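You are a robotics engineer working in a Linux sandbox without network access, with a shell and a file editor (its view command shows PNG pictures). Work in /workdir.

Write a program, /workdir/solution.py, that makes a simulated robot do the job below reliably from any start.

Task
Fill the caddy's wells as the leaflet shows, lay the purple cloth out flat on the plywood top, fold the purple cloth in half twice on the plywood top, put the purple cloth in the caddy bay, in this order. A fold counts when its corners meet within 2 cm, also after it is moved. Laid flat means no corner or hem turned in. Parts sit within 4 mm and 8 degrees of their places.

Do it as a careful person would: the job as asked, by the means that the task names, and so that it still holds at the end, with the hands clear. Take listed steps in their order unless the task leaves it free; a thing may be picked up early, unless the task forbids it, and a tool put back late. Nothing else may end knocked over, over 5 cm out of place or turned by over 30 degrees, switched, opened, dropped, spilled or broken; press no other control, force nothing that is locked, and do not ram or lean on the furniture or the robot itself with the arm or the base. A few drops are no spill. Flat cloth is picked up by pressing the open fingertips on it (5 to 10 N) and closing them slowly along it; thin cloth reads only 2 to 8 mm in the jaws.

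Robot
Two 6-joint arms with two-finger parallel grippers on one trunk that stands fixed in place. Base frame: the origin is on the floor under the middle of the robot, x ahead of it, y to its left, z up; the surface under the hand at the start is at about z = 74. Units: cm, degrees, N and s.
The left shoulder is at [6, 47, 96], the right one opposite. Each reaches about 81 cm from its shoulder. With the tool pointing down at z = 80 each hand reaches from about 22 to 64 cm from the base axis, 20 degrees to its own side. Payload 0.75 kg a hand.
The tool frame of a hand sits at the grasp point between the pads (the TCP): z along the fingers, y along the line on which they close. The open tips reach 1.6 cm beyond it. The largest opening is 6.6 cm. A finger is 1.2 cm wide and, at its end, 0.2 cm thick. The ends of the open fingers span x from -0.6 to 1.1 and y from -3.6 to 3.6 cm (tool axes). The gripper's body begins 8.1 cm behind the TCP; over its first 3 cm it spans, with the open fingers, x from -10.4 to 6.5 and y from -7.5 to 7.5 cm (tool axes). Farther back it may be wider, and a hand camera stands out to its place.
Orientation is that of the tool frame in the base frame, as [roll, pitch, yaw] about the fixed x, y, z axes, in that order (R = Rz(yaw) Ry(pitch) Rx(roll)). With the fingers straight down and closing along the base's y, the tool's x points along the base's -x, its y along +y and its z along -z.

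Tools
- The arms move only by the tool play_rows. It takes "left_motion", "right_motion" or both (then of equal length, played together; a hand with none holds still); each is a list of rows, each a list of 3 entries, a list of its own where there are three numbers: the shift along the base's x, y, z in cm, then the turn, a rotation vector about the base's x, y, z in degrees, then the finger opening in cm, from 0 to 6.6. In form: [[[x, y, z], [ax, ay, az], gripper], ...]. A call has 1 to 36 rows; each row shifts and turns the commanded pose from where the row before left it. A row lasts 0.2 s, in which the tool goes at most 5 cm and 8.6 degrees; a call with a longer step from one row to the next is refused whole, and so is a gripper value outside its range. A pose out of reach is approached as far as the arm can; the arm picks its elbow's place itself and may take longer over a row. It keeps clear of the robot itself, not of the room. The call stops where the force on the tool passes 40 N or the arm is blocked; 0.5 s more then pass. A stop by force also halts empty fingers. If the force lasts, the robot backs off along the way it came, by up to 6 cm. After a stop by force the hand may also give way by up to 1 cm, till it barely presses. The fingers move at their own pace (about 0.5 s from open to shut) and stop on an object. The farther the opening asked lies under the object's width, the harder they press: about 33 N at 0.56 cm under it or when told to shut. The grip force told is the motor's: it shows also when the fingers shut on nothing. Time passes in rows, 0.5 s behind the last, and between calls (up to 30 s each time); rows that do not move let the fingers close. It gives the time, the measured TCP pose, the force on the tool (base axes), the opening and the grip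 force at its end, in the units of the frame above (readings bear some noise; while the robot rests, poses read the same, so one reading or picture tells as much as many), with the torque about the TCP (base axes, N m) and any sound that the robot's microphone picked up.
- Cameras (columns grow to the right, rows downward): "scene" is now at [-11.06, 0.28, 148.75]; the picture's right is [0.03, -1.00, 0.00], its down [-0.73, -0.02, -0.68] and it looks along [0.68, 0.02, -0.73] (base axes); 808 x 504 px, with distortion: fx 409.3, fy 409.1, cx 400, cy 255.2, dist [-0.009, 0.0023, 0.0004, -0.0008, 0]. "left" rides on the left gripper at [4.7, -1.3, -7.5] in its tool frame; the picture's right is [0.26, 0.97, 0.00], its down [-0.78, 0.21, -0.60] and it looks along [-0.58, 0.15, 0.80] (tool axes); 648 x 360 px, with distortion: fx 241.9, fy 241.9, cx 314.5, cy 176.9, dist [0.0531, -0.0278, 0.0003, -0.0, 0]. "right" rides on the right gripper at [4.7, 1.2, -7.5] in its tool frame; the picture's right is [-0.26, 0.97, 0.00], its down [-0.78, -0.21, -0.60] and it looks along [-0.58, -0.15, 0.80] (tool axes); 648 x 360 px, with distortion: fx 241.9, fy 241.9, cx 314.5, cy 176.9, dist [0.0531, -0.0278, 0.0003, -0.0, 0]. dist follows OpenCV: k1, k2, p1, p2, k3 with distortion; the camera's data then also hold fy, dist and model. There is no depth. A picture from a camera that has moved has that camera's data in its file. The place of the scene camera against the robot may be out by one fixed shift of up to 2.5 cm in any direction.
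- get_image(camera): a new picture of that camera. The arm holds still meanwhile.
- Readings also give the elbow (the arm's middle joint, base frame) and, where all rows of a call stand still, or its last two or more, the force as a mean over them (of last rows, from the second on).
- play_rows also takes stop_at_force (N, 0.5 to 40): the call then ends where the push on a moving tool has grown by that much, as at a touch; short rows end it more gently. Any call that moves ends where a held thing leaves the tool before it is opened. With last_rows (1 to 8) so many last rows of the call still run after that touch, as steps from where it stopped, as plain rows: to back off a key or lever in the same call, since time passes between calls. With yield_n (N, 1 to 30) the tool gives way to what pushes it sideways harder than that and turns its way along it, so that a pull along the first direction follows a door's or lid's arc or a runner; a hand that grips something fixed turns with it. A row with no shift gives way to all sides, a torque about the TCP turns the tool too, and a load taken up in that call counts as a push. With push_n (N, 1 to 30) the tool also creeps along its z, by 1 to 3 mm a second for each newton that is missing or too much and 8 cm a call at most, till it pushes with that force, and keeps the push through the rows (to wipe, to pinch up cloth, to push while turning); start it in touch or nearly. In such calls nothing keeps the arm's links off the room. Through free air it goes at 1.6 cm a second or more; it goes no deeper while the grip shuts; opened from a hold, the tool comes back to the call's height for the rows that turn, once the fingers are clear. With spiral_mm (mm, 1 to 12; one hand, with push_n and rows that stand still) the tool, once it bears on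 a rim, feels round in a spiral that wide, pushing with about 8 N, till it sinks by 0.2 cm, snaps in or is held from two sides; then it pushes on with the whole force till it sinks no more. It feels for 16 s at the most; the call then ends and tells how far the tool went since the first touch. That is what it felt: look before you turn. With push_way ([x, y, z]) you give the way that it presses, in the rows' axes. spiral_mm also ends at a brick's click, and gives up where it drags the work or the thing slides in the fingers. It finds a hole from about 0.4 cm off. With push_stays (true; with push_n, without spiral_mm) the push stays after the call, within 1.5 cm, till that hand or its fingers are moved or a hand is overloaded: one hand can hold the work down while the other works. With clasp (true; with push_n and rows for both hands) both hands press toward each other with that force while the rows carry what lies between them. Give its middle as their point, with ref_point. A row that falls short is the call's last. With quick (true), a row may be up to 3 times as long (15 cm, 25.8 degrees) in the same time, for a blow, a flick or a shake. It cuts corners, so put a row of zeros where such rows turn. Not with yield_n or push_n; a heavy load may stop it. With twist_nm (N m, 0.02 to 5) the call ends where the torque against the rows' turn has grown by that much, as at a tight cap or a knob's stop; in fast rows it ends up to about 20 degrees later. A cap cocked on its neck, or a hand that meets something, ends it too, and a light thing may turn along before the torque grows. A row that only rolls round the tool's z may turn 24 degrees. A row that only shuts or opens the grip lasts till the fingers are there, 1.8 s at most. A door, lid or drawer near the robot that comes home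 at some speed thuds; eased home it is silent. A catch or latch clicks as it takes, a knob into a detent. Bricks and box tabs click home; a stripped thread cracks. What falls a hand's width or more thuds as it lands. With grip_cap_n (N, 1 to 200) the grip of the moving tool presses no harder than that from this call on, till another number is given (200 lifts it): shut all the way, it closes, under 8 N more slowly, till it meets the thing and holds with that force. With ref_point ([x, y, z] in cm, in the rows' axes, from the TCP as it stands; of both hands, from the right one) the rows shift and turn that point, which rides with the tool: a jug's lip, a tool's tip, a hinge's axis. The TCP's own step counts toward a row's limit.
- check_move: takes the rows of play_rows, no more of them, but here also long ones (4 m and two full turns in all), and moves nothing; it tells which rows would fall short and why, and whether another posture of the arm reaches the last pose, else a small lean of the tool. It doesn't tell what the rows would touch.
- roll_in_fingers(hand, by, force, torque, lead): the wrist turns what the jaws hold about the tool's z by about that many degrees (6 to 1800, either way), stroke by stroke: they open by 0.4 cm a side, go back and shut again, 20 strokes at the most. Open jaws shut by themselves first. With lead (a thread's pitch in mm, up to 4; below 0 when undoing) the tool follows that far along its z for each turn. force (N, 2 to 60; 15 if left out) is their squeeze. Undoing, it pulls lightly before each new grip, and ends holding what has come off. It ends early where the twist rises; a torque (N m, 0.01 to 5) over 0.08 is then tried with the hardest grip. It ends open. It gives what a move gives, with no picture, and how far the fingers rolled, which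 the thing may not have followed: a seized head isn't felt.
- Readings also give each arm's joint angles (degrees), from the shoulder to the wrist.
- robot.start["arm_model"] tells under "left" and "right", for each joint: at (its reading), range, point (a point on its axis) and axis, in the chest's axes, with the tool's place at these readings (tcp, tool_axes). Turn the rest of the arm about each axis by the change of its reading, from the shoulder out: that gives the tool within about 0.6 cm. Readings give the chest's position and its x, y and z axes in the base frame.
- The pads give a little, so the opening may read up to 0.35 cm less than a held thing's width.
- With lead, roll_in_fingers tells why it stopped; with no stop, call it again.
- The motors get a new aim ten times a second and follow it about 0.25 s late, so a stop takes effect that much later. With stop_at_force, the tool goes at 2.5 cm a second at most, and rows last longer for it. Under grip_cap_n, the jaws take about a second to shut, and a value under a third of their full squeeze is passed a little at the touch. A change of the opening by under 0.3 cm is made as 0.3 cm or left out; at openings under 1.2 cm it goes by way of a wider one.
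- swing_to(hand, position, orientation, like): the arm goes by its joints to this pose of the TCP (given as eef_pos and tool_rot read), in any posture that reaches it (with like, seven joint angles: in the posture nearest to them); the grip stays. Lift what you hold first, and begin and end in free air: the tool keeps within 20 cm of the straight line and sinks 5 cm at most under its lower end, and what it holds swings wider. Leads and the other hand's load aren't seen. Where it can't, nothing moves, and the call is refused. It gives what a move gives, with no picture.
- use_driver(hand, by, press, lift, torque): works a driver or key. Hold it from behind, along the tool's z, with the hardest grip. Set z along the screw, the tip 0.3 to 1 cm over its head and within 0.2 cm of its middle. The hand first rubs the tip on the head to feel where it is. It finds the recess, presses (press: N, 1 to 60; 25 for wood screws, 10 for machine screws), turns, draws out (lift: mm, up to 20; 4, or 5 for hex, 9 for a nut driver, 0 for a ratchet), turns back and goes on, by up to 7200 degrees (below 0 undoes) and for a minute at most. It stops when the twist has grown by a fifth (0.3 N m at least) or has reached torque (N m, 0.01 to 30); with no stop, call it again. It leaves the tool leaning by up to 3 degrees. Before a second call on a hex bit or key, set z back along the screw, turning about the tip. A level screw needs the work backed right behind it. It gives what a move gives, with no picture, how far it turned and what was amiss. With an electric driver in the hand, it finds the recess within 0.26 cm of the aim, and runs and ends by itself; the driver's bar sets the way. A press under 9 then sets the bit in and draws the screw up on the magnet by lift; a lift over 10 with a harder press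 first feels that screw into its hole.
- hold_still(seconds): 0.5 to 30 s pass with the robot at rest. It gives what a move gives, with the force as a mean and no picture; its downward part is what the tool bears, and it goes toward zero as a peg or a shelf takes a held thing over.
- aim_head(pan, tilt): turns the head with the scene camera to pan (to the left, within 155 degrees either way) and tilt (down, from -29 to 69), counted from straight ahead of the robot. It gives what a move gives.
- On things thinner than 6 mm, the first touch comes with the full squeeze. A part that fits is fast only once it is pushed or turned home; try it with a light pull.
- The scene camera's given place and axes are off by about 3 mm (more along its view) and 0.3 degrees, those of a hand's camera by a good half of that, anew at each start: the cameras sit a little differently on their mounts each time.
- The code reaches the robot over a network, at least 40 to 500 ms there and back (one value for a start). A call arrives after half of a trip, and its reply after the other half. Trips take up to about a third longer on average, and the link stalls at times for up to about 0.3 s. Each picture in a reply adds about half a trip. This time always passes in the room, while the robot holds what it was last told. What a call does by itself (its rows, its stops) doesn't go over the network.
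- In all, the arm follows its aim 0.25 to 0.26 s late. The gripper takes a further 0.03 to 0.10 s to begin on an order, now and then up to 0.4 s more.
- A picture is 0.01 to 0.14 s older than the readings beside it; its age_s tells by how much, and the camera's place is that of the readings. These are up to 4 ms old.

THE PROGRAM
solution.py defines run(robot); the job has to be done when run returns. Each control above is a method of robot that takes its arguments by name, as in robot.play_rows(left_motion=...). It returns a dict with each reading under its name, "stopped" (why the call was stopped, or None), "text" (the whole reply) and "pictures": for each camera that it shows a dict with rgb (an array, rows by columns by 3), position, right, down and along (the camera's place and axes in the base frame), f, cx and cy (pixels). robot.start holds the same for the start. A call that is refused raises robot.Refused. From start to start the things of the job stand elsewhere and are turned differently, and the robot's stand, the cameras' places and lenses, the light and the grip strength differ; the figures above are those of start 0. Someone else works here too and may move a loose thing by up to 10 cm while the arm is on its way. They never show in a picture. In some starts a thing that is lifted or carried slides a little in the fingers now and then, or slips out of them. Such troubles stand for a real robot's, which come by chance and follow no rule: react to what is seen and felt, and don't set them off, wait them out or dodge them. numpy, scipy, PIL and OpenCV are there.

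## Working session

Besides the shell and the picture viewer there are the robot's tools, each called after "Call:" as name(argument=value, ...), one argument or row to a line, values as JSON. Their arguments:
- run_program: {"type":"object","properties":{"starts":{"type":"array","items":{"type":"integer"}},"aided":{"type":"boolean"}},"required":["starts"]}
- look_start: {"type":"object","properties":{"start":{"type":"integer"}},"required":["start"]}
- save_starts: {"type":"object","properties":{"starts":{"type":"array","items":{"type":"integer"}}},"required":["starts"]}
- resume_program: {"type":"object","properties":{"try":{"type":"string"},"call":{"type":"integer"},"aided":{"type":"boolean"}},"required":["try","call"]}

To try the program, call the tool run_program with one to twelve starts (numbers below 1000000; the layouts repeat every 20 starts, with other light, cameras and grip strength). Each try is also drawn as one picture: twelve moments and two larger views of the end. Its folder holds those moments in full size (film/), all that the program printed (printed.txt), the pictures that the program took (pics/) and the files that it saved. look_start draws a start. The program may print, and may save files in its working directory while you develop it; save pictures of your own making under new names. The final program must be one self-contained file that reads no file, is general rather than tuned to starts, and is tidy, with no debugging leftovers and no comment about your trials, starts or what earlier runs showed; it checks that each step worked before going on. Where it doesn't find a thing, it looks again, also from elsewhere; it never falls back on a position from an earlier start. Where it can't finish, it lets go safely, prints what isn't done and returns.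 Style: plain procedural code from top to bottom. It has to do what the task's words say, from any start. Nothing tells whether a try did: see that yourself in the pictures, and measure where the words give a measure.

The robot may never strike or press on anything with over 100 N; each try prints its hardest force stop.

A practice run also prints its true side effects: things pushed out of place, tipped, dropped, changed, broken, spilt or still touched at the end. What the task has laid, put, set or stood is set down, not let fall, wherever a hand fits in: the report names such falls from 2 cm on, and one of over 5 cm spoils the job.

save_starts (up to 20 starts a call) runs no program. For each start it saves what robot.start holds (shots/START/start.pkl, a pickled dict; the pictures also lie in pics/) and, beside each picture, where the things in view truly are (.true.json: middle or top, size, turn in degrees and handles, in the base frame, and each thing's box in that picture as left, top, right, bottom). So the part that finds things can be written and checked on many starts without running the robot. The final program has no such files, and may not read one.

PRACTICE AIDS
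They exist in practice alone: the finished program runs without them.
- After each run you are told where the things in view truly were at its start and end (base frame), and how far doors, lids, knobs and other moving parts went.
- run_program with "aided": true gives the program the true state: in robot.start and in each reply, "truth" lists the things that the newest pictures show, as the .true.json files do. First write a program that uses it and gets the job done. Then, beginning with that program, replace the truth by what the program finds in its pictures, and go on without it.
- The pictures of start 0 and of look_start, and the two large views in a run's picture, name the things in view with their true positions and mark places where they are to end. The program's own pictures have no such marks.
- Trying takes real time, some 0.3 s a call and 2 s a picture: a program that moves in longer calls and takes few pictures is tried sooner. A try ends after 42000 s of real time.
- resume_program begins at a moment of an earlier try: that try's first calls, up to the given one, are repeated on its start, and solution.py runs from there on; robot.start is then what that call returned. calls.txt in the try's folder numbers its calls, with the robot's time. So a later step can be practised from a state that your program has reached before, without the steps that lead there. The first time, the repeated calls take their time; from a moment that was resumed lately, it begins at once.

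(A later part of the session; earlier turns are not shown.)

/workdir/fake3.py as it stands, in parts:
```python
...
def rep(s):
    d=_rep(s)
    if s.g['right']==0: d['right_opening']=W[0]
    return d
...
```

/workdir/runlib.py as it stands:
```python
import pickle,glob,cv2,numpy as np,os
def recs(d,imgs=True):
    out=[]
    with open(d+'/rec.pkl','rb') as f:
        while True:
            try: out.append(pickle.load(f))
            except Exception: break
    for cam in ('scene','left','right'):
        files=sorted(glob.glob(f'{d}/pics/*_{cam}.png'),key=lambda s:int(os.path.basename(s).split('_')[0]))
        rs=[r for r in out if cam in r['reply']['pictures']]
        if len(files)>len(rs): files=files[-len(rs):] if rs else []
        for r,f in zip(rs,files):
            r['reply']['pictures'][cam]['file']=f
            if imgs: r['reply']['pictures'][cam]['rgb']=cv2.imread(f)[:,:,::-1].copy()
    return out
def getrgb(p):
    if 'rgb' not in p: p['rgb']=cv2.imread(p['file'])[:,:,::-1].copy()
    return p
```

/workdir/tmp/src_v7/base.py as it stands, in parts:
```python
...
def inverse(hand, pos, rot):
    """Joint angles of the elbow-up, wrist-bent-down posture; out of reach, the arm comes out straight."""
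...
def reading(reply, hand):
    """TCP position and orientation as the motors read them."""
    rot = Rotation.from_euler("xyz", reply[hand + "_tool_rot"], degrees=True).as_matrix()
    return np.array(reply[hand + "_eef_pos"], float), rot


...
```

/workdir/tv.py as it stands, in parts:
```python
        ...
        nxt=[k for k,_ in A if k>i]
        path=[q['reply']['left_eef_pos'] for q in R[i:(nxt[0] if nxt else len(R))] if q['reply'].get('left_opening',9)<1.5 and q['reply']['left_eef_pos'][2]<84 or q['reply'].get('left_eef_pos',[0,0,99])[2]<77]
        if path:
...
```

View /workdir/tmp/a.png

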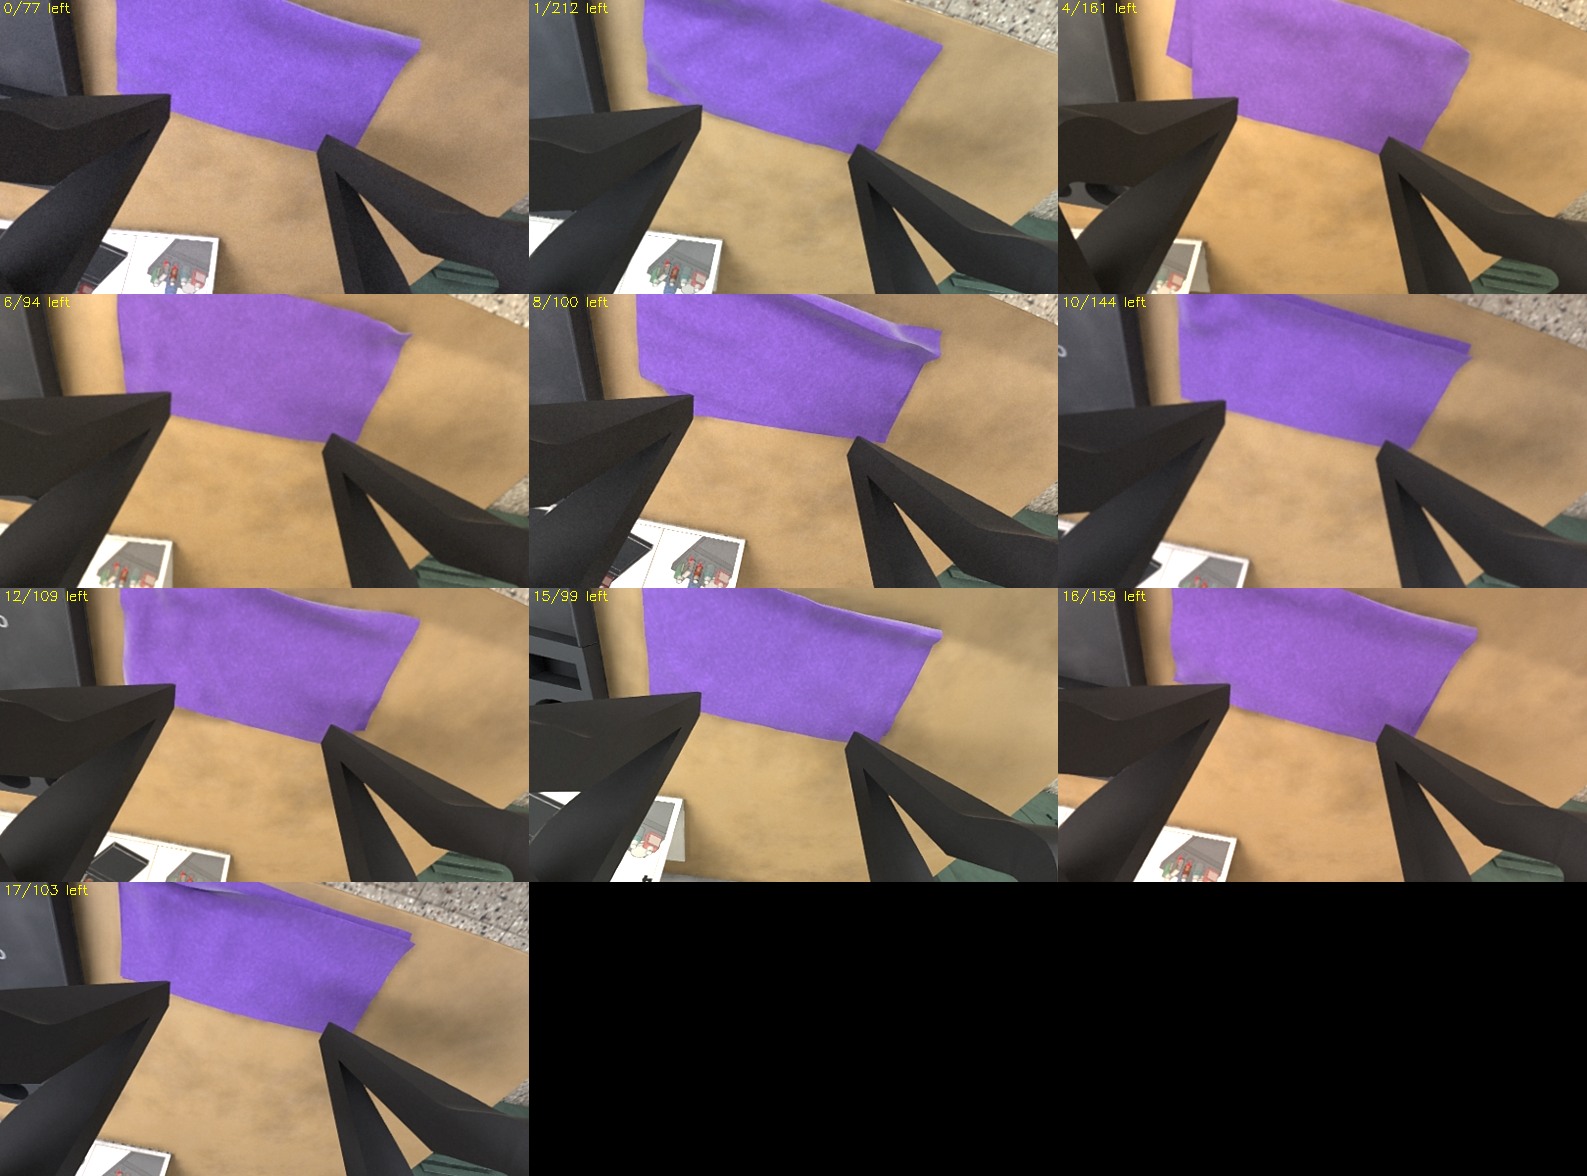

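```bash
cd /workdir && for s in 0 1 6 8 10 12 15 16 17; do echo "== $s"; awk '/FOLD1/{f=1} f' runs/030_start$s/log.txt | grep -E "overhang|FLAPS|GAPS (fold2|bay)|easiest" | sed -e 's/np.float64//g; s/array//g' | cut -c1-200; done
```

```text
== 0
[84 199 955] overhang 0.9 -2.15 seen 1.08
[91 213 1016] overhang 2.18 -1.57 seen 1.8
[91 213 1016] easiest 2.0 (2.0, 75, 20)
[97 221 1037] FLAPS open left tip [37.7, 65.6, 75.1] hold 5.95 A[6.2, 1.7, -0.6] B[4.2, 2.4, -1.4] C[6.3, -26.5, 0.0] D[5.7, -27.8, 0.0] top 75.5
[100 224 1056] FLAPS shut left tip [37.6, 66.3, 74.7] hold 0.24 A[6.2, 1.2, -0.3] B[4.0, 2.2, -0.1] C[6.3, -27.1, 0.0] D[5.8, -28.4, 0.0] top 75.5
[104 232 1123] FLAPS laid 2 left tip [36.8, 40.0, 75.7] hold 0.22 A[6.1, -1.3, 2.2] B[4.3, -1.8, 3.2] C[6.4, -0.8, 0.0] D[5.9, -2.2, 0.0] top 77.4
[108 239 1150] GAPS fold2 [1.8, 1.4, 1.1, 2.5, 1.4, 1.6] [[43.0, 38.1, 75.1], [41.3, 37.7, 74.8], [43.3, 39.0, 74.1], [42.7, 37.7, 74.1]] top 76.5
[129 286 1465] overhang 1.49 -0.55 seen 1.46
[136 300 1569] overhang 2.38 -0.34 seen 2.29
[136 300 1570] easiest 3.6 (3.599893649985919, 0, 0)
[136 300 1570] easiest 1.5 (1.5, 70)
[142 309 1591] FLAPS open left tip [34.4, 65.2, 74.9] hold 5.95 A[-5.5, 2.4, 0.7] B[-4.1, 2.7, 0.5] C[-5.8, 1.6, -0.1] D[-5.2, 2.8, -0.4] top 76.3
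[145 312 1609] FLAPS shut left tip [34.3, 66.1, 74.6] hold 0.38 A[-5.4, 1.6, 1.0] B[-4.0, 1.7, 1.2] C[-5.7, 0.9, 0.0] D[-5.0, 2.1, 0.0] top 76.6
[149 321 1692] FLAPS hung 3 left tip [32.9, -16.3, 92.0] hold 0.38 A[-5.2, 1.4, 19.0] B[-3.7, 1.0, 19.6] C[-2.2, 4.3, 17.3] D[-4.6, 2.7, 18.4] top 93.7
[152 324 1725] FLAPS landed 3 left tip [33.2, -11.4, 85.0] hold 0.38 A[-5.2, 1.0, 12.3] B[-3.7, 0.3, 13.0] C[-3.1, 3.8, 10.4] D[-4.4, 2.6, 12.0] top 87.1
[155 328 1771] FLAPS laid 3 left tip [33.1, -4.6, 76.3] hold 0.38 A[-4.9, 2.2, 2.5] B[-3.6, 1.6, 3.6] C[-4.8, 2.5, 0.9] D[-3.8, 3.3, 1.5] top 78.0
[159 337 1815] GAPS bay [1.3, 1.1, 1.2, 1.6, 0.8, 1.4] [[28.2, -1.9, 75.3], [29.5, -1.9, 75.2], [28.1, -2.1, 74.5], [28.6, -1.1, 74.5]] top 77.3
== 1
[219 513 2421] overhang 1.65 0.3 seen 1.72
[219 513 2421] easiest 3.5 (3.5, 70, 20)
[225 521 2437] FLAPS open left tip [41.6, 65.0, 75.0] hold 5.98 A[6.7, 1.8, -0.2] B[5.9, 0.9, 2.1] C[4.5, -27.0, 1.1] D[-2.7, -23.3, 0.0] top 77.1
[228 524 2452] FLAPS shut left tip [41.6, 65.9, 74.7] hold 0.24 A[6.7, 1.1, 0.1] B[5.8, -1.1, 2.8] C[4.6, -27.8, 1.1] D[-2.7, -24.1, 0.0] top 77.1
[232 531 2499] FLAPS laid 2 left tip [41.8, 38.9, 75.6] hold 0.24 A[6.2, -1.2, 1.0] B[4.6, -0.2, 0.5] C[4.8, -2.0, 1.0] D[-2.7, 2.7, 0.0] top 77.4
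[236 537 2521] GAPS fold2 [2.1, 8.9, 10.0, 2.0, 1.8, 8.0] [[48.2, 37.8, 75.1], [46.5, 38.9, 74.5], [46.6, 37.0, 75.0], [39.0, 41.6, 74.1]] top 77.5
[257 582 2940] overhang 2.31 1.66 seen 2.23
[257 582 2941] easiest 5.7 (5.700694345929771, 0, 10)
[257 582 2941] easiest 1.5 (1.5, 70)
[263 590 2965] FLAPS open left tip [38.7, 65.1, 75.0] hold 5.98 A[-5.6, 1.7, 0.4] B[-3.6, 0.9, 0.1] C[-3.7, 3.0, -1.1] D[4.0, -2.1, 0.0] top 77.1
[266 593 2989] FLAPS shut left tip [38.7, 65.9, 74.7] hold 0.38 A[-5.4, 1.4, 0.4] B[-3.5, 0.5, 0.2] C[-3.4, 2.9, 0.3] D[4.1, -2.6, 0.0] top 77.1
[270 602 3104] FLAPS hung 3 left tip [42.3, -16.9, 91.8] hold 0.35 A[-5.6, 2.1, 17.1] B[-3.6, 1.4, 16.4] C[-3.6, 3.2, 17.8] D[2.9, -0.5, 14.4] top 93.8
[273 605 3152] FLAPS landed 3 left tip [42.3, -11.7, 84.9] hold 0.35 A[-5.4, 2.6, 10.9] B[-3.3, 1.8, 9.8] C[-3.6, 3.1, 11.7] D[3.0, 0.2, 7.5] top 87.1
[276 608 3195] FLAPS laid 3 left tip [42.4, -5.0, 76.4] hold 0.35 A[-5.5, 2.2, 2.0] B[-3.6, 1.4, 1.4] C[-3.7, 3.1, 2.9] D[1.4, -0.7, 0.4] top 78.6
[280 616 3244] GAPS bay [2.3, 7.0, 8.0, 2.6, 3.0, 5.8] [[36.4, -2.8, 75.2], [38.5, -3.5, 74.7], [38.8, -1.0, 75.2], [43.7, -6.0, 74.5]] top 77.5
== 6
[101 245 1245] overhang 1.9 -1.85 seen 1.91
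[101 245 1245] easiest 0.0 (0.0, 75, 0)
[107 253 1266] FLAPS open left tip [37.1, 54.9, 75.1] hold 6.0 A[5.3, 2.9, -0.1] B[5.4, -26.6, 0.7] C[6.2, -26.7, 0.0] D[4.9, 2.9, -0.3] top 75.4
[110 256 1282] FLAPS shut left tip [37.4, 55.6, 74.5] hold 0.23 A[5.1, 2.2, 0.0] B[5.1, -27.4, 0.7] C[5.9, -27.5, 0.0] D[4.6, 2.2, 0.0] top 75.4
[115 264 1363] FLAPS laid 2 left tip [36.3, 29.5, 75.4] hold 0.23 A[5.1, -2.2, 1.9] B[5.3, -1.3, 1.2] C[6.1, -1.4, 0.0] D[4.7, -2.1, 2.1] top 76.8
[119 271 1394] GAPS fold2 [1.3, 1.9, 0.5, 0.7, 1.7, 1.3] [[41.6, 26.8, 75.2], [41.8, 27.9, 74.5], [42.4, 27.9, 74.1], [41.1, 27.0, 75.2]] top 76.5
[140 315 1685] overhang 2.71 -0.8 seen 2.71
[147 329 1758] overhang 2.17 -0.18 seen 2.27
[147 329 1759] easiest 23.96 (16.983632703335587, 3, 10)
[147 329 1759] easiest 0.0 (0.0, 75)
[153 338 1787] FLAPS open left tip [33.9, 55.2, 75.1] hold 6.0 A[-5.5, 2.7, 0.9] B[-5.7, 1.7, 0.2] C[-6.2, 1.7, 0.0] D[-5.1, 2.5, 1.0] top 76.1
[156 340 1806] FLAPS shut left tip [34.0, 55.7, 74.6] hold 0.39 A[-5.5, 2.1, 1.4] B[-5.7, 1.2, 0.4] C[-6.3, 1.2, 0.0] D[-5.2, 1.8, 1.8] top 76.1
[160 349 1892] FLAPS hung 3 left tip [36.9, -23.7, 92.1] hold 0.38 A[-5.1, 1.7, 19.6] B[-5.2, 1.4, 18.3] C[-5.3, 2.1, 18.0] D[-4.7, 1.4, 19.6] top 93.7
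[163 353 1930] FLAPS landed 3 left tip [37.1, -18.5, 85.4] hold 0.38 A[-5.1, 1.2, 13.2] B[-5.2, 1.0, 11.9] C[-4.9, 2.6, 11.7] D[-4.6, 0.8, 13.3] top 87.4
[166 356 1969] FLAPS laid 3 left tip [37.2, -11.4, 77.3] hold 0.38 A[-5.1, 1.8, 4.8] B[-4.9, 1.8, 3.2] C[-5.6, 2.0, 3.0] D[-4.7, 0.7, 5.2] top 79.3
[170 363 2003] GAPS bay [0.5, 1.3, 0.5, 1.0, 1.4, 0.4] [[32.2, -9.3, 77.5], [32.3, -9.4, 77.0], [31.7, -9.4, 76.2], [32.4, -9.7, 77.2]] top 77.5
== 8
[107 286 1363] overhang 1.84 0.83 seen 1.28
[107 286 1363] easiest 3.5 (3.5, 70, 20)
[113 296 1389] FLAPS open left tip [36.7, 68.8, 74.9] hold 6.01 A[3.2, -28.6, 0.0] B[5.1, 0.9, 0.2] C[4.5, 2.6, 0.2] D[3.1, -24.2, 0.0] top 76.4
[116 299 1410] FLAPS shut left tip [36.9, 69.6, 74.5] hold 0.22 A[3.0, -29.3, 0.0] B[4.9, 0.3, 0.3] C[4.4, 1.8, 0.9] D[3.0, -24.9, 0.0] top 76.4
[120 308 1481] FLAPS laid 2 left tip [37.4, 42.0, 75.6] hold 0.22 A[3.0, -1.9, 0.0] B[5.2, -0.1, 0.8] C[4.5, -1.7, 1.9] D[2.8, 2.6, 0.0] top 78.3
[124 316 1512] GAPS fold2 [2.9, 4.5, 4.5, 1.6, 1.6, 3.5] [[40.4, 40.2, 74.1], [42.6, 42.1, 74.1], [42.0, 40.6, 74.1], [40.2, 44.7, 74.1]] top 78.1
[145 368 1873] overhang 2.38 -0.4 seen 2.01
[145 368 1874] easiest 3.0 (2.9999410300203007, 0, 0)
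[145 368 1874] easiest 4.5 (4.5, 60)
[152 379 1900] FLAPS open left tip [34.6, 68.4, 74.7] hold 5.98 A[-4.5, 3.7, -0.5] B[-6.6, 2.0, -0.2] C[-6.2, 3.0, 0.0] D[-4.4, -0.7, 0.0] top 77.4
[155 383 1923] FLAPS shut left tip [34.8, 69.7, 74.6] hold 0.58 A[-4.4, 2.9, 0.9] B[-6.7, 1.2, 0.8] C[-6.2, 2.2, 1.4] D[-4.4, -1.6, 0.0] top 77.3
[159 394 2005] FLAPS hung 3 left tip [37.1, -12.7, 92.0] hold 0.47 A[-2.8, 3.1, 19.0] B[-5.0, 2.8, 17.4] C[-5.1, 2.1, 19.4] D[-0.8, 0.7, 14.5] top 94.2
[162 398 2039] FLAPS landed 3 left tip [37.2, -7.6, 84.9] hold 0.47 A[-3.2, 2.4, 12.6] B[-5.0, 2.6, 10.5] C[-5.3, 1.3, 12.6] D[-1.6, 0.6, 7.6] top 87.3
[165 402 2080] FLAPS laid 3 left tip [37.4, -0.7, 76.2] hold 0.47 A[-3.2, 3.0, 2.7] B[-6.0, 1.5, 2.0] C[-5.4, 2.1, 3.4] D[-3.8, -0.6, 0.4] top 78.0
[169 412 2119] GAPS bay [3.2, 3.6, 4.4, 1.3, 2.0, 3.1] [[33.3, 3.2, 74.5], [31.1, 0.9, 74.7], [31.7, 2.0, 74.9], [33.4, -1.2, 74.5]] top 77.6
== 10
[151 357 1623] overhang 2.17 -0.94 seen 2.19
[151 357 1623] easiest 2.0 (2.0, 75, 20)
[157 365 1643] FLAPS open left tip [37.1, 63.5, 75.0] hold 5.98 A[4.7, 2.3, -0.1] B[4.5, -27.2, 0.0] C[4.6, -27.8, 0.2] D[5.1, 2.1, -0.1] top 76.3
[160 368 1664] FLAPS shut left tip [37.1, 64.2, 74.4] hold 0.23 A[4.6, 1.8, 0.3] B[4.5, -27.9, 0.0] C[4.6, -28.4, 0.2] D[5.1, 1.5, 0.2] top 76.2
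[164 376 1738] FLAPS laid 2 left tip [36.7, 38.1, 75.5] hold 0.23 A[4.7, -1.8, 2.7] B[4.5, -1.9, 0.0] C[4.7, -2.4, 0.2] D[5.0, -2.0, 1.3] top 77.2
[168 383 1783] GAPS fold2 [0.9, 0.6, 0.4, 0.5, 1.0, 0.7] [[41.7, 36.3, 74.9], [41.3, 36.1, 74.1], [41.4, 35.6, 74.3], [41.7, 36.0, 74.7]] top 76.9
[189 429 2067] overhang 2.82 0.91 seen 2.5
[196 444 2140] overhang 2.4 1.5 seen 2.13
[196 444 2141] easiest 4.8 (4.799912175110567, 0, 0)
[196 444 2141] easiest 1.5 (1.5, 70)
[202 453 2160] FLAPS open left tip [34.4, 63.2, 75.0] hold 5.98 A[-6.2, 2.1, 0.3] B[-5.4, 2.4, -0.6] C[-5.6, 2.9, -0.6] D[-6.0, 2.5, 0.1] top 76.1
[205 456 2180] FLAPS shut left tip [34.5, 64.3, 74.6] hold 0.39 A[-6.2, 1.3, 0.7] B[-5.3, 1.8, -0.1] C[-5.5, 2.3, 0.1] D[-6.0, 1.8, 0.4] top 76.1
[209 465 2260] FLAPS hung 3 left tip [37.6, -18.4, 92.5] hold 0.39 A[-4.9, 2.7, 17.6] B[-3.5, 3.5, 17.5] C[-3.9, 3.8, 17.8] D[-4.6, 3.2, 17.5] top 94.4
[212 469 2287] FLAPS landed 3 left tip [37.9, -13.4, 85.1] hold 0.39 A[-4.8, 3.1, 11.0] B[-3.2, 3.7, 11.1] C[-3.7, 3.9, 11.5] D[-4.6, 3.4, 11.2] top 87.2
[215 472 2317] FLAPS laid 3 left tip [38.1, -6.5, 76.1] hold 0.39 A[-5.6, 2.1, 2.5] B[-4.5, 2.9, 1.8] C[-4.8, 3.2, 2.3] D[-5.3, 2.7, 2.2] top 78.6
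[219 481 2350] GAPS bay [1.4, 0.9, 0.7, 0.6, 1.6, 0.9] [[32.5, -4.2, 75.2], [33.4, -3.4, 74.5], [33.2, -2.9, 74.7], [32.7, -3.6, 75.0]] top 78.9
== 12
[116 262 1247] overhang 1.67 -2.08 seen 1.46
[116 262 1247] easiest 1.0 (1.0, 75, 10)
[122 270 1267] FLAPS open left tip [38.2, 60.6, 75.1] hold 5.98 A[6.4, 1.1, 0.0] B[5.0, -28.3, 0.0] C[6.7, -26.8, 0.0] D[2.6, 2.2, 0.8] top 75.6
[125 273 1279] FLAPS shut left tip [38.3, 61.1, 74.7] hold 0.24 A[6.3, 0.7, 0.0] B[5.0, -28.9, 0.0] C[6.7, -27.3, 0.0] D[2.9, 1.5, 1.2] top 75.6
[129 280 1329] FLAPS laid 2 left tip [37.4, 34.1, 75.6] hold 0.24 A[6.3, -1.1, 0.9] B[5.0, -2.1, 0.0] C[6.7, -0.4, 0.0] D[2.9, -1.4, 2.3] top 77.0
[133 286 1352] GAPS fold2 [1.8, 4.3, 3.7, 2.3, 1.2, 2.4] [[43.6, 32.9, 75.0], [42.4, 31.9, 74.1], [44.1, 33.5, 74.1], [40.0, 32.2, 74.3]] top 76.7
[154 332 1663] overhang 2.03 1.0 seen 1.86
[154 332 1664] easiest 6.0 (5.99989935536634, 0, 0)
[154 332 1664] easiest 0.0 (0.0, 75)
[160 341 1683] FLAPS open left tip [34.5, 60.7, 75.1] hold 5.98 A[-5.5, 1.5, 0.8] B[-4.2, 2.3, -0.7] C[-6.0, 0.9, 0.0] D[-2.1, 2.0, 0.1] top 76.2
[163 343 1699] FLAPS shut left tip [34.6, 61.3, 74.8] hold 0.42 A[-5.5, 1.1, 0.7] B[-4.0, 2.0, -0.3] C[-6.0, 0.6, 0.0] D[-2.3, 1.5, 0.6] top 76.2
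[167 353 1782] FLAPS hung 3 left tip [36.7, -21.2, 92.4] hold 0.38 A[-5.6, 0.9, 18.9] B[-4.3, 2.2, 18.0] C[0.8, 3.3, 15.6] D[-2.6, 1.8, 18.6] top 93.4
[170 356 1815] FLAPS landed 3 left tip [36.9, -15.9, 85.0] hold 0.38 A[-5.7, 0.6, 11.5] B[-4.0, 2.4, 11.0] C[-2.4, 4.2, 8.6] D[-2.6, 1.3, 11.9] top 86.3
[173 359 1855] FLAPS laid 3 left tip [37.1, -9.1, 76.0] hold 0.42 A[-5.4, 1.6, 2.0] B[-3.5, 2.9, 1.6] C[-5.6, 2.0, 0.7] D[-2.6, 1.1, 2.7] top 77.3
[177 366 1886] GAPS bay [2.1, 3.2, 2.9, 2.1, 0.7, 2.1] [[31.6, -7.2, 75.1], [32.9, -5.7, 74.5], [31.3, -7.1, 74.5], [34.5, -7.0, 74.8]] top 76.9
== 15
[106 251 1282] overhang 1.47 0.02 seen 1.36
[113 265 1346] overhang 2.02 0.43 seen 1.83
[113 265 1346] easiest 0.0 (0.0, 75, 0)
[119 274 1368] FLAPS open left tip [37.9, 61.4, 75.1] hold 5.97 A[5.8, 1.7, -0.4] B[5.8, -28.0, 0.1] C[5.6, -27.0, 0.0] D[3.8, 2.3, -0.9] top 75.5
[122 276 1386] FLAPS shut left tip [37.9, 62.0, 74.6] hold 0.26 A[5.7, 1.1, -0.2] B[5.7, -28.6, 0.1] C[5.5, -27.6, 0.0] D[3.8, 1.9, -0.1] top 75.5
[126 283 1445] FLAPS laid 2 left tip [38.1, 35.3, 75.7] hold 0.23 A[5.6, -1.7, 2.2] B[5.7, -2.0, 0.1] C[5.5, -0.9, 0.0] D[3.9, -2.2, 2.7] top 77.3
[130 290 1477] GAPS fold2 [1.3, 2.3, 1.7, 1.1, 1.7, 2.0] [[43.6, 33.4, 75.5], [43.8, 33.3, 74.2], [43.6, 34.4, 74.1], [42.0, 33.0, 75.0]] top 76.3
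[151 336 1783] overhang 2.06 0.02 seen 2.04
[151 336 1784] easiest 4.5 (4.499991347132757, 0, 0)
[151 336 1784] easiest 0.0 (0.0, 75)
[157 345 1810] FLAPS open left tip [35.1, 61.4, 75.0] hold 6.01 A[-5.7, 1.7, 1.3] B[-5.8, 1.7, 0.1] C[-5.7, 0.7, 0.0] D[-4.3, 1.8, 1.0] top 76.2
[160 347 1830] FLAPS shut left tip [35.3, 62.1, 74.7] hold 0.4 A[-5.8, 1.2, 1.4] B[-5.8, 1.4, 0.1] C[-5.7, 0.4, 0.0] D[-4.3, 1.3, 1.4] top 76.3
[164 357 1923] FLAPS hung 3 left tip [27.3, -20.4, 92.4] hold 0.4 A[-4.0, 3.5, 17.6] B[-1.6, 4.1, 16.1] C[0.4, 2.8, 15.4] D[-4.1, 1.9, 19.0] top 94.1
[167 360 1951] FLAPS landed 3 left tip [27.3, -15.4, 85.2] hold 0.4 A[-5.0, 2.5, 11.7] B[-2.1, 4.2, 10.3] C[-1.4, 3.8, 9.4] D[-4.1, 1.5, 12.4] top 87.0
[170 363 1980] FLAPS laid 3 left tip [27.5, -8.5, 76.2] hold 0.4 A[-5.3, 1.9, 2.8] B[-5.0, 2.7, 1.6] C[-5.0, 2.0, 0.9] D[-4.2, 1.5, 3.0] top 77.9
[174 371 2012] GAPS bay [1.5, 1.4, 1.0, 0.9, 1.5, 1.7] [[22.1, -6.2, 76.0], [21.9, -5.7, 74.6], [22.2, -6.5, 74.5], [23.0, -6.5, 75.7]] top 76.1
== 16
[166 434 2025] overhang 1.94 -1.5 seen 1.65
[166 434 2025] easiest 5.0 (5.0, 65, 20)
[173 445 2055] FLAPS open left tip [37.1, 69.3, 74.8] hold 5.95 A[4.3, 2.8, -0.9] B[6.2, 1.7, -0.1] C[4.8, -27.9, 0.2] D[-1.4, -23.2, 0.0] top 75.8
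[176 448 2078] FLAPS shut left tip [37.1, 70.3, 74.5] hold 0.23 A[4.4, 2.1, 0.4] B[6.4, 0.6, 0.0] C[4.8, -28.9, 0.2] D[-1.4, -24.2, 0.0] top 75.8
[180 457 2141] FLAPS laid 2 left tip [36.5, 43.4, 75.6] hold 0.23 A[4.5, -1.9, 2.8] B[6.4, -1.1, 0.5] C[4.6, -2.8, 0.3] D[-1.5, 2.3, 0.0] top 77.2
[184 466 2175] GAPS fold2 [2.3, 7.9, 7.8, 2.5, 0.9, 8.7] [[41.2, 41.0, 75.0], [43.0, 42.1, 74.1], [41.1, 40.5, 74.3], [35.1, 45.7, 74.1]] top 77.1
[205 516 2442] overhang 2.41 0.25 seen 2.29
[205 516 2442] easiest 2.4 (2.3999945756611694, 0, 0)
[205 516 2442] easiest 4.5 (4.5, 60)
[212 527 2464] FLAPS open left tip [34.5, 69.0, 74.8] hold 5.95 A[-4.7, 3.1, 0.3] B[-6.3, 2.1, -0.1] C[-4.2, 3.8, -0.9] D[1.7, -1.3, 0.0] top 76.8
[215 531 2482] FLAPS shut left tip [34.8, 70.4, 74.8] hold 0.42 A[-4.7, 2.1, 1.7] B[-6.2, 1.5, 0.1] C[-4.2, 3.1, 1.1] D[1.5, -2.2, 0.0] top 76.8
[219 541 2552] FLAPS hung 3 left tip [32.5, -12.4, 92.0] hold 0.4 A[-4.8, 1.1, 19.9] B[-6.2, 1.9, 18.5] C[-4.1, 2.5, 20.3] D[1.7, 0.1, 15.4] top 94.4
[222 545 2580] FLAPS landed 3 left tip [32.9, -7.4, 85.0] hold 0.4 A[-4.8, 0.8, 13.0] B[-6.4, 1.2, 11.6] C[-4.2, 2.3, 13.5] D[1.7, 0.3, 8.5] top 87.6
[225 549 2649] FLAPS laid 3 left tip [32.9, -0.4, 76.3] hold 0.4 A[-4.7, 1.9, 3.7] B[-6.2, 1.8, 1.9] C[-4.1, 3.1, 3.6] D[1.5, -1.3, 0.4] top 78.2
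[229 559 2739] GAPS bay [1.9, 8.1, 7.5, 2.8, 1.4, 8.5] [[28.0, 2.2, 75.3], [26.5, 1.3, 74.5], [28.2, 3.5, 74.9], [34.4, -1.7, 74.5]] top 77.4
== 17
[110 266 1285] overhang 2.15 -2.17 seen 2.38
[110 266 1285] easiest 3.5 (3.5, 70, 20)
[116 274 1305] FLAPS open left tip [41.4, 63.9, 74.9] hold 5.95 A[5.6, 2.2, -0.9] B[5.5, -27.0, 0.0] C[5.2, -27.2, 0.3] D[6.1, 2.6, -0.1] top 76.8
[119 277 1327] FLAPS shut left tip [41.5, 64.7, 74.5] hold 0.25 A[5.5, 1.9, -0.4] B[5.4, -27.8, 0.0] C[5.1, -27.9, 0.3] D[6.0, 1.9, 0.1] top 76.8
[123 285 1407] FLAPS laid 2 left tip [40.6, 38.7, 75.6] hold 0.25 A[5.4, -1.6, 2.1] B[5.3, -2.4, 0.0] C[5.2, -2.5, 0.5] D[5.4, -2.0, 0.5] top 77.3
[127 293 1438] GAPS fold2 [1.3, 0.6, 0.9, 0.3, 1.2, 0.5] [[45.9, 37.0, 75.1], [45.8, 36.1, 74.1], [45.7, 36.0, 74.4], [46.0, 36.5, 74.4]] top 77.2
[148 341 1780] overhang 2.57 0.14 seen 2.39
[148 341 1781] easiest 5.99 (5.985825630328953, 0, 10)
[148 341 1781] easiest 1.5 (1.5, 70)
[154 350 1803] FLAPS open left tip [38.7, 64.0, 74.8] hold 5.95 A[-4.9, 2.4, 0.7] B[-4.6, 3.2, -1.1] C[-4.5, 3.4, -0.6] D[-4.8, 2.9, -0.2] top 76.9
[157 353 1830] FLAPS shut left tip [38.8, 64.7, 74.6] hold 0.37 A[-5.0, 1.9, 1.0] B[-4.5, 3.0, -0.1] C[-4.6, 3.0, 0.5] D[-4.9, 2.5, 0.4] top 77.0
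[161 363 1935] FLAPS hung 3 left tip [42.8, -18.1, 91.8] hold 0.37 A[-5.3, 2.1, 18.1] B[-4.1, 3.8, 17.2] C[-4.6, 3.5, 18.0] D[-5.1, 2.9, 17.8] top 93.6
[164 366 1970] FLAPS landed 3 left tip [43.1, -13.1, 84.6] hold 0.37 A[-5.1, 2.3, 11.1] B[-4.0, 3.8, 11.1] C[-4.5, 3.3, 11.8] D[-4.7, 3.1, 11.2] top 86.7
[167 370 2012] FLAPS laid 3 left tip [42.9, -6.2, 76.1] hold 0.37 A[-5.2, 2.0, 2.7] B[-4.1, 3.8, 2.3] C[-4.4, 3.5, 2.8] D[-4.8, 2.9, 2.6] top 78.6
[171 379 2051] GAPS bay [2.0, 1.1, 1.0, 0.3, 2.0, 1.0] [[37.8, -3.6, 75.4], [38.2, -1.9, 74.5], [38.3, -1.8, 74.8], [37.9, -2.8, 74.8]] top 78.4
```

```bash
cd /workdir && cat > t50.py <<'E'
from dev0 import *
for s,i in ((4,148),(8,87),(10,131),(16,147),(17,91),(0,65),(1,200),(12,97),(0,71)):
    R=recs('runs/030_start%d'%s,False)
    r=R[i]['reply'];p=R[i-1]['reply']
    print(s,i,'before',inverse('right',*reading(p,'right')).round(0),'after',inverse('right',*reading(r,'right')).round(0),r['right_opening'],r['left_opening'],r['t']-p['t'], 'L',inverse('left',*reading(r,'left')).round(0))
    print('   ',r['text'][:330].replace('\n',' | '))
E
python3 t50.py
```

```text
4 148 before [ 59.  67.  43.  13.  34. -23.] after [ 59.  69.  41.  14.  31. -24.] 3.46 3.29 3.5 L [ 11.  26. 120.   2.  33. 101.]
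    t: 365.6 | left_eef_pos: [41.08, 40.0, 75.7] | left_tool_rot: [-178.9, -1.2, -88.7] | left_contact_force: [-6.7, 1.3, 18.7] | left_mean force: [-4.22, 0.68, 19.67] | left_ft_torque: [-0.07, 0.06, -0.07] | left_opening: 3.29 | left_gripper_force: 1.8 | left_joint angles: [10.8, 25.8, 0.0, 119.9, 1.7, 33.1, 100.7] | left_elbow: [24.11, 43.61, 120.4
8 87 before [ 55.  66.  44.  24.  43. -49.] after [ 55.  68.  42.  26.  39. -50.] 4.1 4.21 3.299999999999983 L [ 14.  24. 123.   0.  32. 108.]
    t: 227.7 | left_eef_pos: [39.36, 38.6, 75.73] | left_tool_rot: [-179.1, -0.3, -85.9] | left_contact_force: [-8.3, 3.1, 28.4] | left_mean force: [-5.91, 2.0, 23.15] | left_ft_torque: [0.01, 0.89, -0.07] | left_opening: 4.21 | left_gripper_force: 2.5 | left_joint angles: [14.1, 24.3, 0.0, 122.8, 0.0, 31.9, 108.2] | left_elbow: [23.2, 42.68, 120.91]
10 131 before [ 53.  68.  34.  11.  64. -40.] after [ 53.  69.  33.  12.  62. -40.] 5.06 5.11 2.2000000000000455 L [ 21.  30. 110.   1.  42. 110.]
    t: 307.6 | left_eef_pos: [42.1, 32.89, 75.83] | left_tool_rot: [177.6, -0.1, -90.2] | left_contact_force: [-7.9, 3.3, 14.1] | left_mean force: [-7.72, 3.51, 17.29] | left_ft_torque: [-0.12, -0.07, -0.11] | left_opening: 5.11 | left_gripper_force: 1.8 | left_joint angles: [20.8, 30.5, 0.0, 109.8, 1.5, 42.0, 109.5] | left_elbow: [24.98, 39.8, 118.8
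16 147 before [ 58.  65.  43.  16.  49. -47.] after [ 59.  68.  40.  18.  45. -49.] 0.8 1.0 9.900000000000034 L [ 17.  22. 128.  -1.  29. 110.]
    t: 382.6 | left_eef_pos: [37.2, 37.81, 75.7] | left_tool_rot: [-178.4, 0.1, -87.8] | left_contact_force: [-2.0, 1.1, 23.4] | left_mean force: [-2.31, 0.52, 22.95] | left_ft_torque: [0.04, 0.33, -0.09] | left_opening: 1.0 | left_gripper_force: 33.1 | left_joint angles: [16.8, 22.1, 0.0, 127.4, -1.2, 29.0, 110.0] | left_elbow: [22.1, 42.08, 121.5] | 
17 91 before [ 47.  66.  44.  26.  40. -42.] after [ 48.  69.  41.  28.  38. -44.] 0.25 0.31 4.699999999999989 L [ 18.  36.  99.  -2.  44. 109.]
    t: 221.0 | left_eef_pos: [48.34, 33.46, 75.73] | left_tool_rot: [-178.0, 0.9, -90.6] | left_contact_force: [-4.0, 1.6, 17.7] | left_mean force: [-5.35, 1.83, 17.47] | left_ft_torque: [-0.06, 0.27, 0.08] | left_opening: 0.31 | left_gripper_force: 32.9 | left_joint angles: [18.4, 36.1, 0.0, 98.5, -2.0, 43.8, 109.2] | left_elbow: [27.31, 39.91, 116.
0 65 before [ 54.  66.  39.  11.  63. -47.] after [ 54.  67.  38.  12.  60. -48.] 0.27 0.83 9.099999999999994 L [ 25.  25. 121.  -3.  32. 124.]
    t: 155.0 | left_eef_pos: [38.3, 32.16, 75.7] | left_tool_rot: [-177.8, 0.2, -83.2] | left_contact_force: [-6.1, 2.9, 21.2] | left_mean force: [-5.06, 1.97, 18.95] | left_ft_torque: [-0.16, 0.12, 0.09] | left_opening: 0.83 | left_gripper_force: 33.6 | left_joint angles: [25.4, 25.3, 0.0, 120.8, -2.5, 32.1, 124.3] | left_elbow: [22.5, 39.2, 120.6] | 
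1 200 before [ 46.  65.  47.  31.  44. -70.] after [ 47.  68.  43.  34.  42. -71.] 0.66 0.21 9.199999999999989 L [ 20.  34. 102.  -3.  42. 113.]
    t: 471.7 | left_eef_pos: [47.0, 33.04, 75.67] | left_tool_rot: [-177.6, 0.9, -88.2] | left_contact_force: [-6.1, 3.0, 23.1] | left_mean force: [-7.28, 2.19, 22.19] | left_ft_torque: [-0.14, 0.2, 0.05] | left_opening: 0.21 | left_gripper_force: 29.1 | left_joint angles: [19.6, 34.5, 0.0, 101.8, -2.5, 41.7, 113.2] | left_elbow: [26.62, 39.7, 117.3]
12 97 before [ 52.  61.  48.   1.  67. -36.] after [ 53.  62.  47.   1.  65. -36.] 0.24 1.01 4.199999999999989 L [ 28.  32. 106.   4.  38. 115.]
    t: 219.5 | left_eef_pos: [43.22, 26.37, 75.83] | left_tool_rot: [-177.6, -4.1, -90.2] | left_contact_force: [-6.5, 3.5, 20.1] | left_mean force: [-6.1, 3.19, 18.37] | left_ft_torque: [0.21, 0.21, -0.08] | left_opening: 1.01 | left_gripper_force: 26.3 | left_joint angles: [27.8, 32.5, 0.0, 105.7, 4.2, 37.9, 114.5] | left_elbow: [24.69, 37.08, 118.
0 71 before [ 64.  53.  66.   8.  44. -32.] after [ 64.  53.  66.   8.  44. -32.] 1.95 1.98 1.9000000000000057 L [ 31.  16. 139.  -2.  23. 124.]
    t: 166.0 | left_eef_pos: [29.53, 33.37, 75.79] | left_tool_rot: [-178.1, -0.1, -89.0] | left_contact_force: [-1.5, 0.5, 1.1] | left_mean force: [-1.07, 0.24, 1.19] | left_ft_torque: [-0.06, -0.25, -0.06] | left_opening: 1.98 | left_gripper_force: 0.0 | left_joint angles: [30.8, 16.5, 0.0, 139.1, -2.3, 22.7, 123.9] | left_elbow: [18.2, 39.68, 123.
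```

```bash
cd /workdir && for s in 0 1 4 6 8 10 12 15 16 17; do echo "== $s"; awk '/FLAT/{exit} 1' runs/030_start$s/log.txt | grep -E "SEE 0.9| lack |place" | awk '/SEE 0.9/{f=1} f' | sed -e 's/np.float64//g; s/array//g' | sed -E 's/SEE ([0-9.]+) [0-9.]+ ([0-9]+|-1) open ([0-9.]+) top ([0-9.]+) .* sides/SEE \1 i\2 top \4/; s/\[[0-9 ]+\] (lack [0-9.]+ [0-9.]+).*/\1/; s/\[[0-9 ]+\] place/place/' | tr '\n' ' ' | sed -E 's/ (\[[0-9]+ [0-9]+ [0-9]+\] SEE)/\n\1/g' | cut -c1-150; echo; done
```

```text
== 0
[57 128 609] SEE 0.96 i0 top 75.2 [28.7, 29.3, 29.4, 29.3] lack 0.0 0.0 place [2.79, 1.1] 6.0 14.99 7.25 

== 1
[122 286 1467] SEE 0.9 i0 top 75.8 [26.0, 25.2, 23.4, 26.0] lack 12.09 6.98
[128 300 1524] SEE 0.91 i0 top 75.4 [29.0, 25.4, 23.6, 28.5] lack 8.22 6.42
[134 317 1605] SEE 0.92 i0 top 75.3 [29.2, 25.5, 23.7, 28.5] lack 8.1 6.49
[140 331 1663] SEE 0.92 i1 top 75.3 [29.3, 25.6, 23.9, 28.6] lack 7.82 6.09
[146 343 1705] SEE 0.91 i-1 top 75.4 [29.4, 25.7, 23.5, 28.2]
[152 355 1743] SEE 0.91 i-1 top 75.3 [29.4, 25.5, 23.6, 28.7]
[166 383 1906] SEE 0.97 i2 top 76.3 [29.4, 28.4, 27.7, 28.9] lack 0.0 0.0 place [8.35, 22.5] 42.0 237.54 19.19
[172 398 1957] SEE 0.97 i0 top 76.3 [29.2, 28.3, 27.8, 28.5] lack 0.0 0.0 place [-0.92, 9.53] 13.0 275.47 19.19
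[178 414 2008] SEE 0.97 i0 top 76.3 [29.4, 28.4, 27.6, 28.4] lack 0.0 0.0 place [0.23, 0.72] 5.0 32.95 19.19
[184 427 2052] SEE 0.97 i0 top 76.2 [29.6, 28.8, 27.7, 28.4] lack 0.0 0.0 place [1.39, 1.19] 1.0 28.31 19.19
[190 442 2108] SEE 0.98 i0 top 76.2 [29.6, 28.6, 27.8, 29.0] lack 0.0 0.0 place [0.68, 0.51] 1.0 23.85 19.19 

== 4
[87 212 1054] SEE 0.97 i1 top 74.9 [29.4, 29.3, 29.1, 28.9] lack 1.13 1.29
[93 226 1102] SEE 0.97 i0 top 74.9 [29.3, 29.0, 29.2, 29.1] lack 0.0 0.0 place [1.86, 8.06] -5.0 225.74 22.72
[99 242 1162] SEE 0.96 i0 top 75.0 [29.3, 28.5, 29.2, 29.4] lack 3.28 1.24
[105 258 1217] SEE 0.97 i1 top 74.9 [29.4, 29.1, 28.8, 29.3] lack 0.0 0.0 place [12.08, -1.26] -2.0 225.26 22.72
[111 273 1267] SEE 0.97 i0 top 74.8 [29.2, 28.9, 29.2, 29.3] lack 0.0 0.0 place [1.5, -0.38] 1.0 33.47 22.72
[117 287 1313] SEE 0.97 i0 top 74.9 [29.6, 29.1, 29.0, 29.3] lack 0.0 0.0 place [2.89, 1.06] 1.0 49.59 22.72
[123 301 1372] SEE 0.97 i0 top 74.9 [29.4, 28.7, 29.2, 29.3] lack 2.3 1.38
[129 318 1429] SEE 0.97 i1 top 74.9 [29.6, 29.1, 29.0, 29.2] lack 0.0 0.0 place [11.67, -2.73] 1.0 225.71 22.72
[135 333 1498] SEE 0.97 i0 top 74.9 [29.3, 29.1, 29.3, 29.2] lack 0.0 0.0 place [1.53, -0.51] 1.0 35.04 22.72
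[141 345 1552] SEE 0.98 i0 top 74.9 [29.4, 29.4, 29.4, 29.1] lack 0.0 0.0 place [0.11, 1.78] 0.0 31.4 22.72 

== 6
[60 143 779] SEE 0.98 i0 top 75.4 [29.6, 29.3, 28.8, 29.0] lack 0.0 0.0 place [9.4, 25.21] 24.0 232.37 4.93
[66 159 831] SEE 0.98 i0 top 75.4 [29.3, 29.1, 29.1, 29.2] lack 0.0 0.0 place [0.21, 3.98] 11.0 22.77 4.93
[72 175 877] SEE 0.98 i0 top 75.6 [29.4, 29.2, 29.0, 29.1] lack 0.0 0.0 place [1.07, 0.19] 1.0 5.29 4.93 

== 8
[66 170 821] SEE 0.99 i0 top 74.6 [29.4, 29.1, 29.6, 29.4] lack 0.0 0.0 place [3.51, 30.18] 3.0 224.43 26.01
[72 187 872] SEE 0.99 i0 top 74.5 [29.6, 29.3, 29.4, 29.4] lack 0.0 0.0 place [-0.17, 1.85] 4.0 73.58 26.01
[78 204 916] SEE 0.98 i0 top 74.6 [29.3, 29.4, 29.6, 29.3] lack 0.0 0.0 place [0.22, 0.44] 2.0 33.22 26.01 

== 10
[89 210 980] SEE 0.96 i-1 top 76.1 [28.8, 24.9, 27.7, 28.6]
[95 227 1034] SEE 0.95 i-1 top 75.9 [29.3, 22.5, 29.5, 29.7]
[107 253 1139] SEE 0.98 i-1 top 74.5 [29.7, 29.4, 29.5, 29.5]
[109 255 1144] SEE 0.98 i2 top 74.5 [29.7, 29.4, 29.5, 29.5] lack 0.0 0.0 place [6.88, 21.54] -42.0 235.86 12.62
[115 271 1194] SEE 0.97 i0 top 75.0 [29.4, 29.0, 29.3, 29.6] lack 0.0 0.0 place [11.5, 9.6] -20.0 230.22 12.62
[121 285 1238] SEE 0.99 i0 top 74.5 [29.6, 29.4, 29.6, 29.6] lack 0.0 0.0 place [1.07, 0.29] -1.0 12.82 12.62 

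== 12
[69 149 778] SEE 0.91 i0 top 76.0 [25.6, 19.8, 29.5, 26.9] lack 15.29 4.96
[75 166 835] SEE 0.97 i0 top 75.1 [27.5, 29.0, 29.7, 27.9] lack 1.38 1.91
[81 179 878] SEE 0.98 i0 top 75.1 [27.9, 29.2, 29.5, 27.7] lack 1.33 1.76
[87 195 928] SEE 0.98 i1 top 75.0 [28.8, 29.2, 29.7, 29.3] lack 0.0 0.0 place [0.63, 0.35] -2.0 7.15 4.65 

== 15
[65 148 841] SEE 0.96 i0 top 74.9 [29.1, 29.7, 29.6, 28.6] lack 1.2 1.43
[71 162 890] SEE 0.97 i0 top 74.8 [28.8, 29.4, 29.5, 28.9] lack 0.0 0.0 place [5.05, 17.94] 3.0 225.72 5.26
[77 178 938] SEE 0.98 i0 top 74.8 [28.8, 29.6, 29.5, 29.1] lack 0.0 0.0 place [0.17, 0.54] 2.0 6.15 5.26 

== 16
[90 232 1095] SEE 0.91 i0 top 75.3 [29.0, 22.7, 21.9, 28.2] lack 8.44 6.61
[96 248 1157] SEE 0.92 i0 top 75.5 [29.4, 22.5, 22.0, 28.5] lack 8.43 6.57
[102 263 1211] SEE 0.92 i1 top 75.3 [29.2, 22.7, 22.1, 28.4] lack 8.25 6.49
[108 276 1263] SEE 0.91 i-1 top 75.4 [29.5, 23.0, 21.7, 28.0]
[122 307 1410] SEE 0.98 i2 top 75.3 [29.4, 29.2, 29.5, 28.8] lack 0.0 0.0 place [10.92, 21.09] 30.0 233.46 17.06
[128 323 1479] SEE 0.97 i0 top 75.3 [29.4, 29.1, 29.5, 28.6] lack 0.0 0.0 place [-0.09, 3.47] 9.0 47.6 17.06
[134 340 1538] SEE 0.97 i0 top 74.9 [29.3, 29.3, 29.6, 28.9] lack 0.0 0.0 place [1.48, 1.53] 5.0 33.83 17.06
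[140 356 1602] SEE 0.98 i0 top 74.8 [29.3, 29.2, 29.6, 29.2] lack 0.0 0.0 place [0.27, 0.62] 2.0 20.01 17.06 

== 17
[75 179 889] SEE 0.96 i0 top 75.1 [28.9, 29.0, 27.7, 29.4] lack 2.15 1.17
[81 195 951] SEE 0.97 i0 top 74.7 [29.0, 29.2, 29.4, 29.5] lack 0.0 0.0 place [2.37, 0.71] 0.0 32.19 23.3 
```

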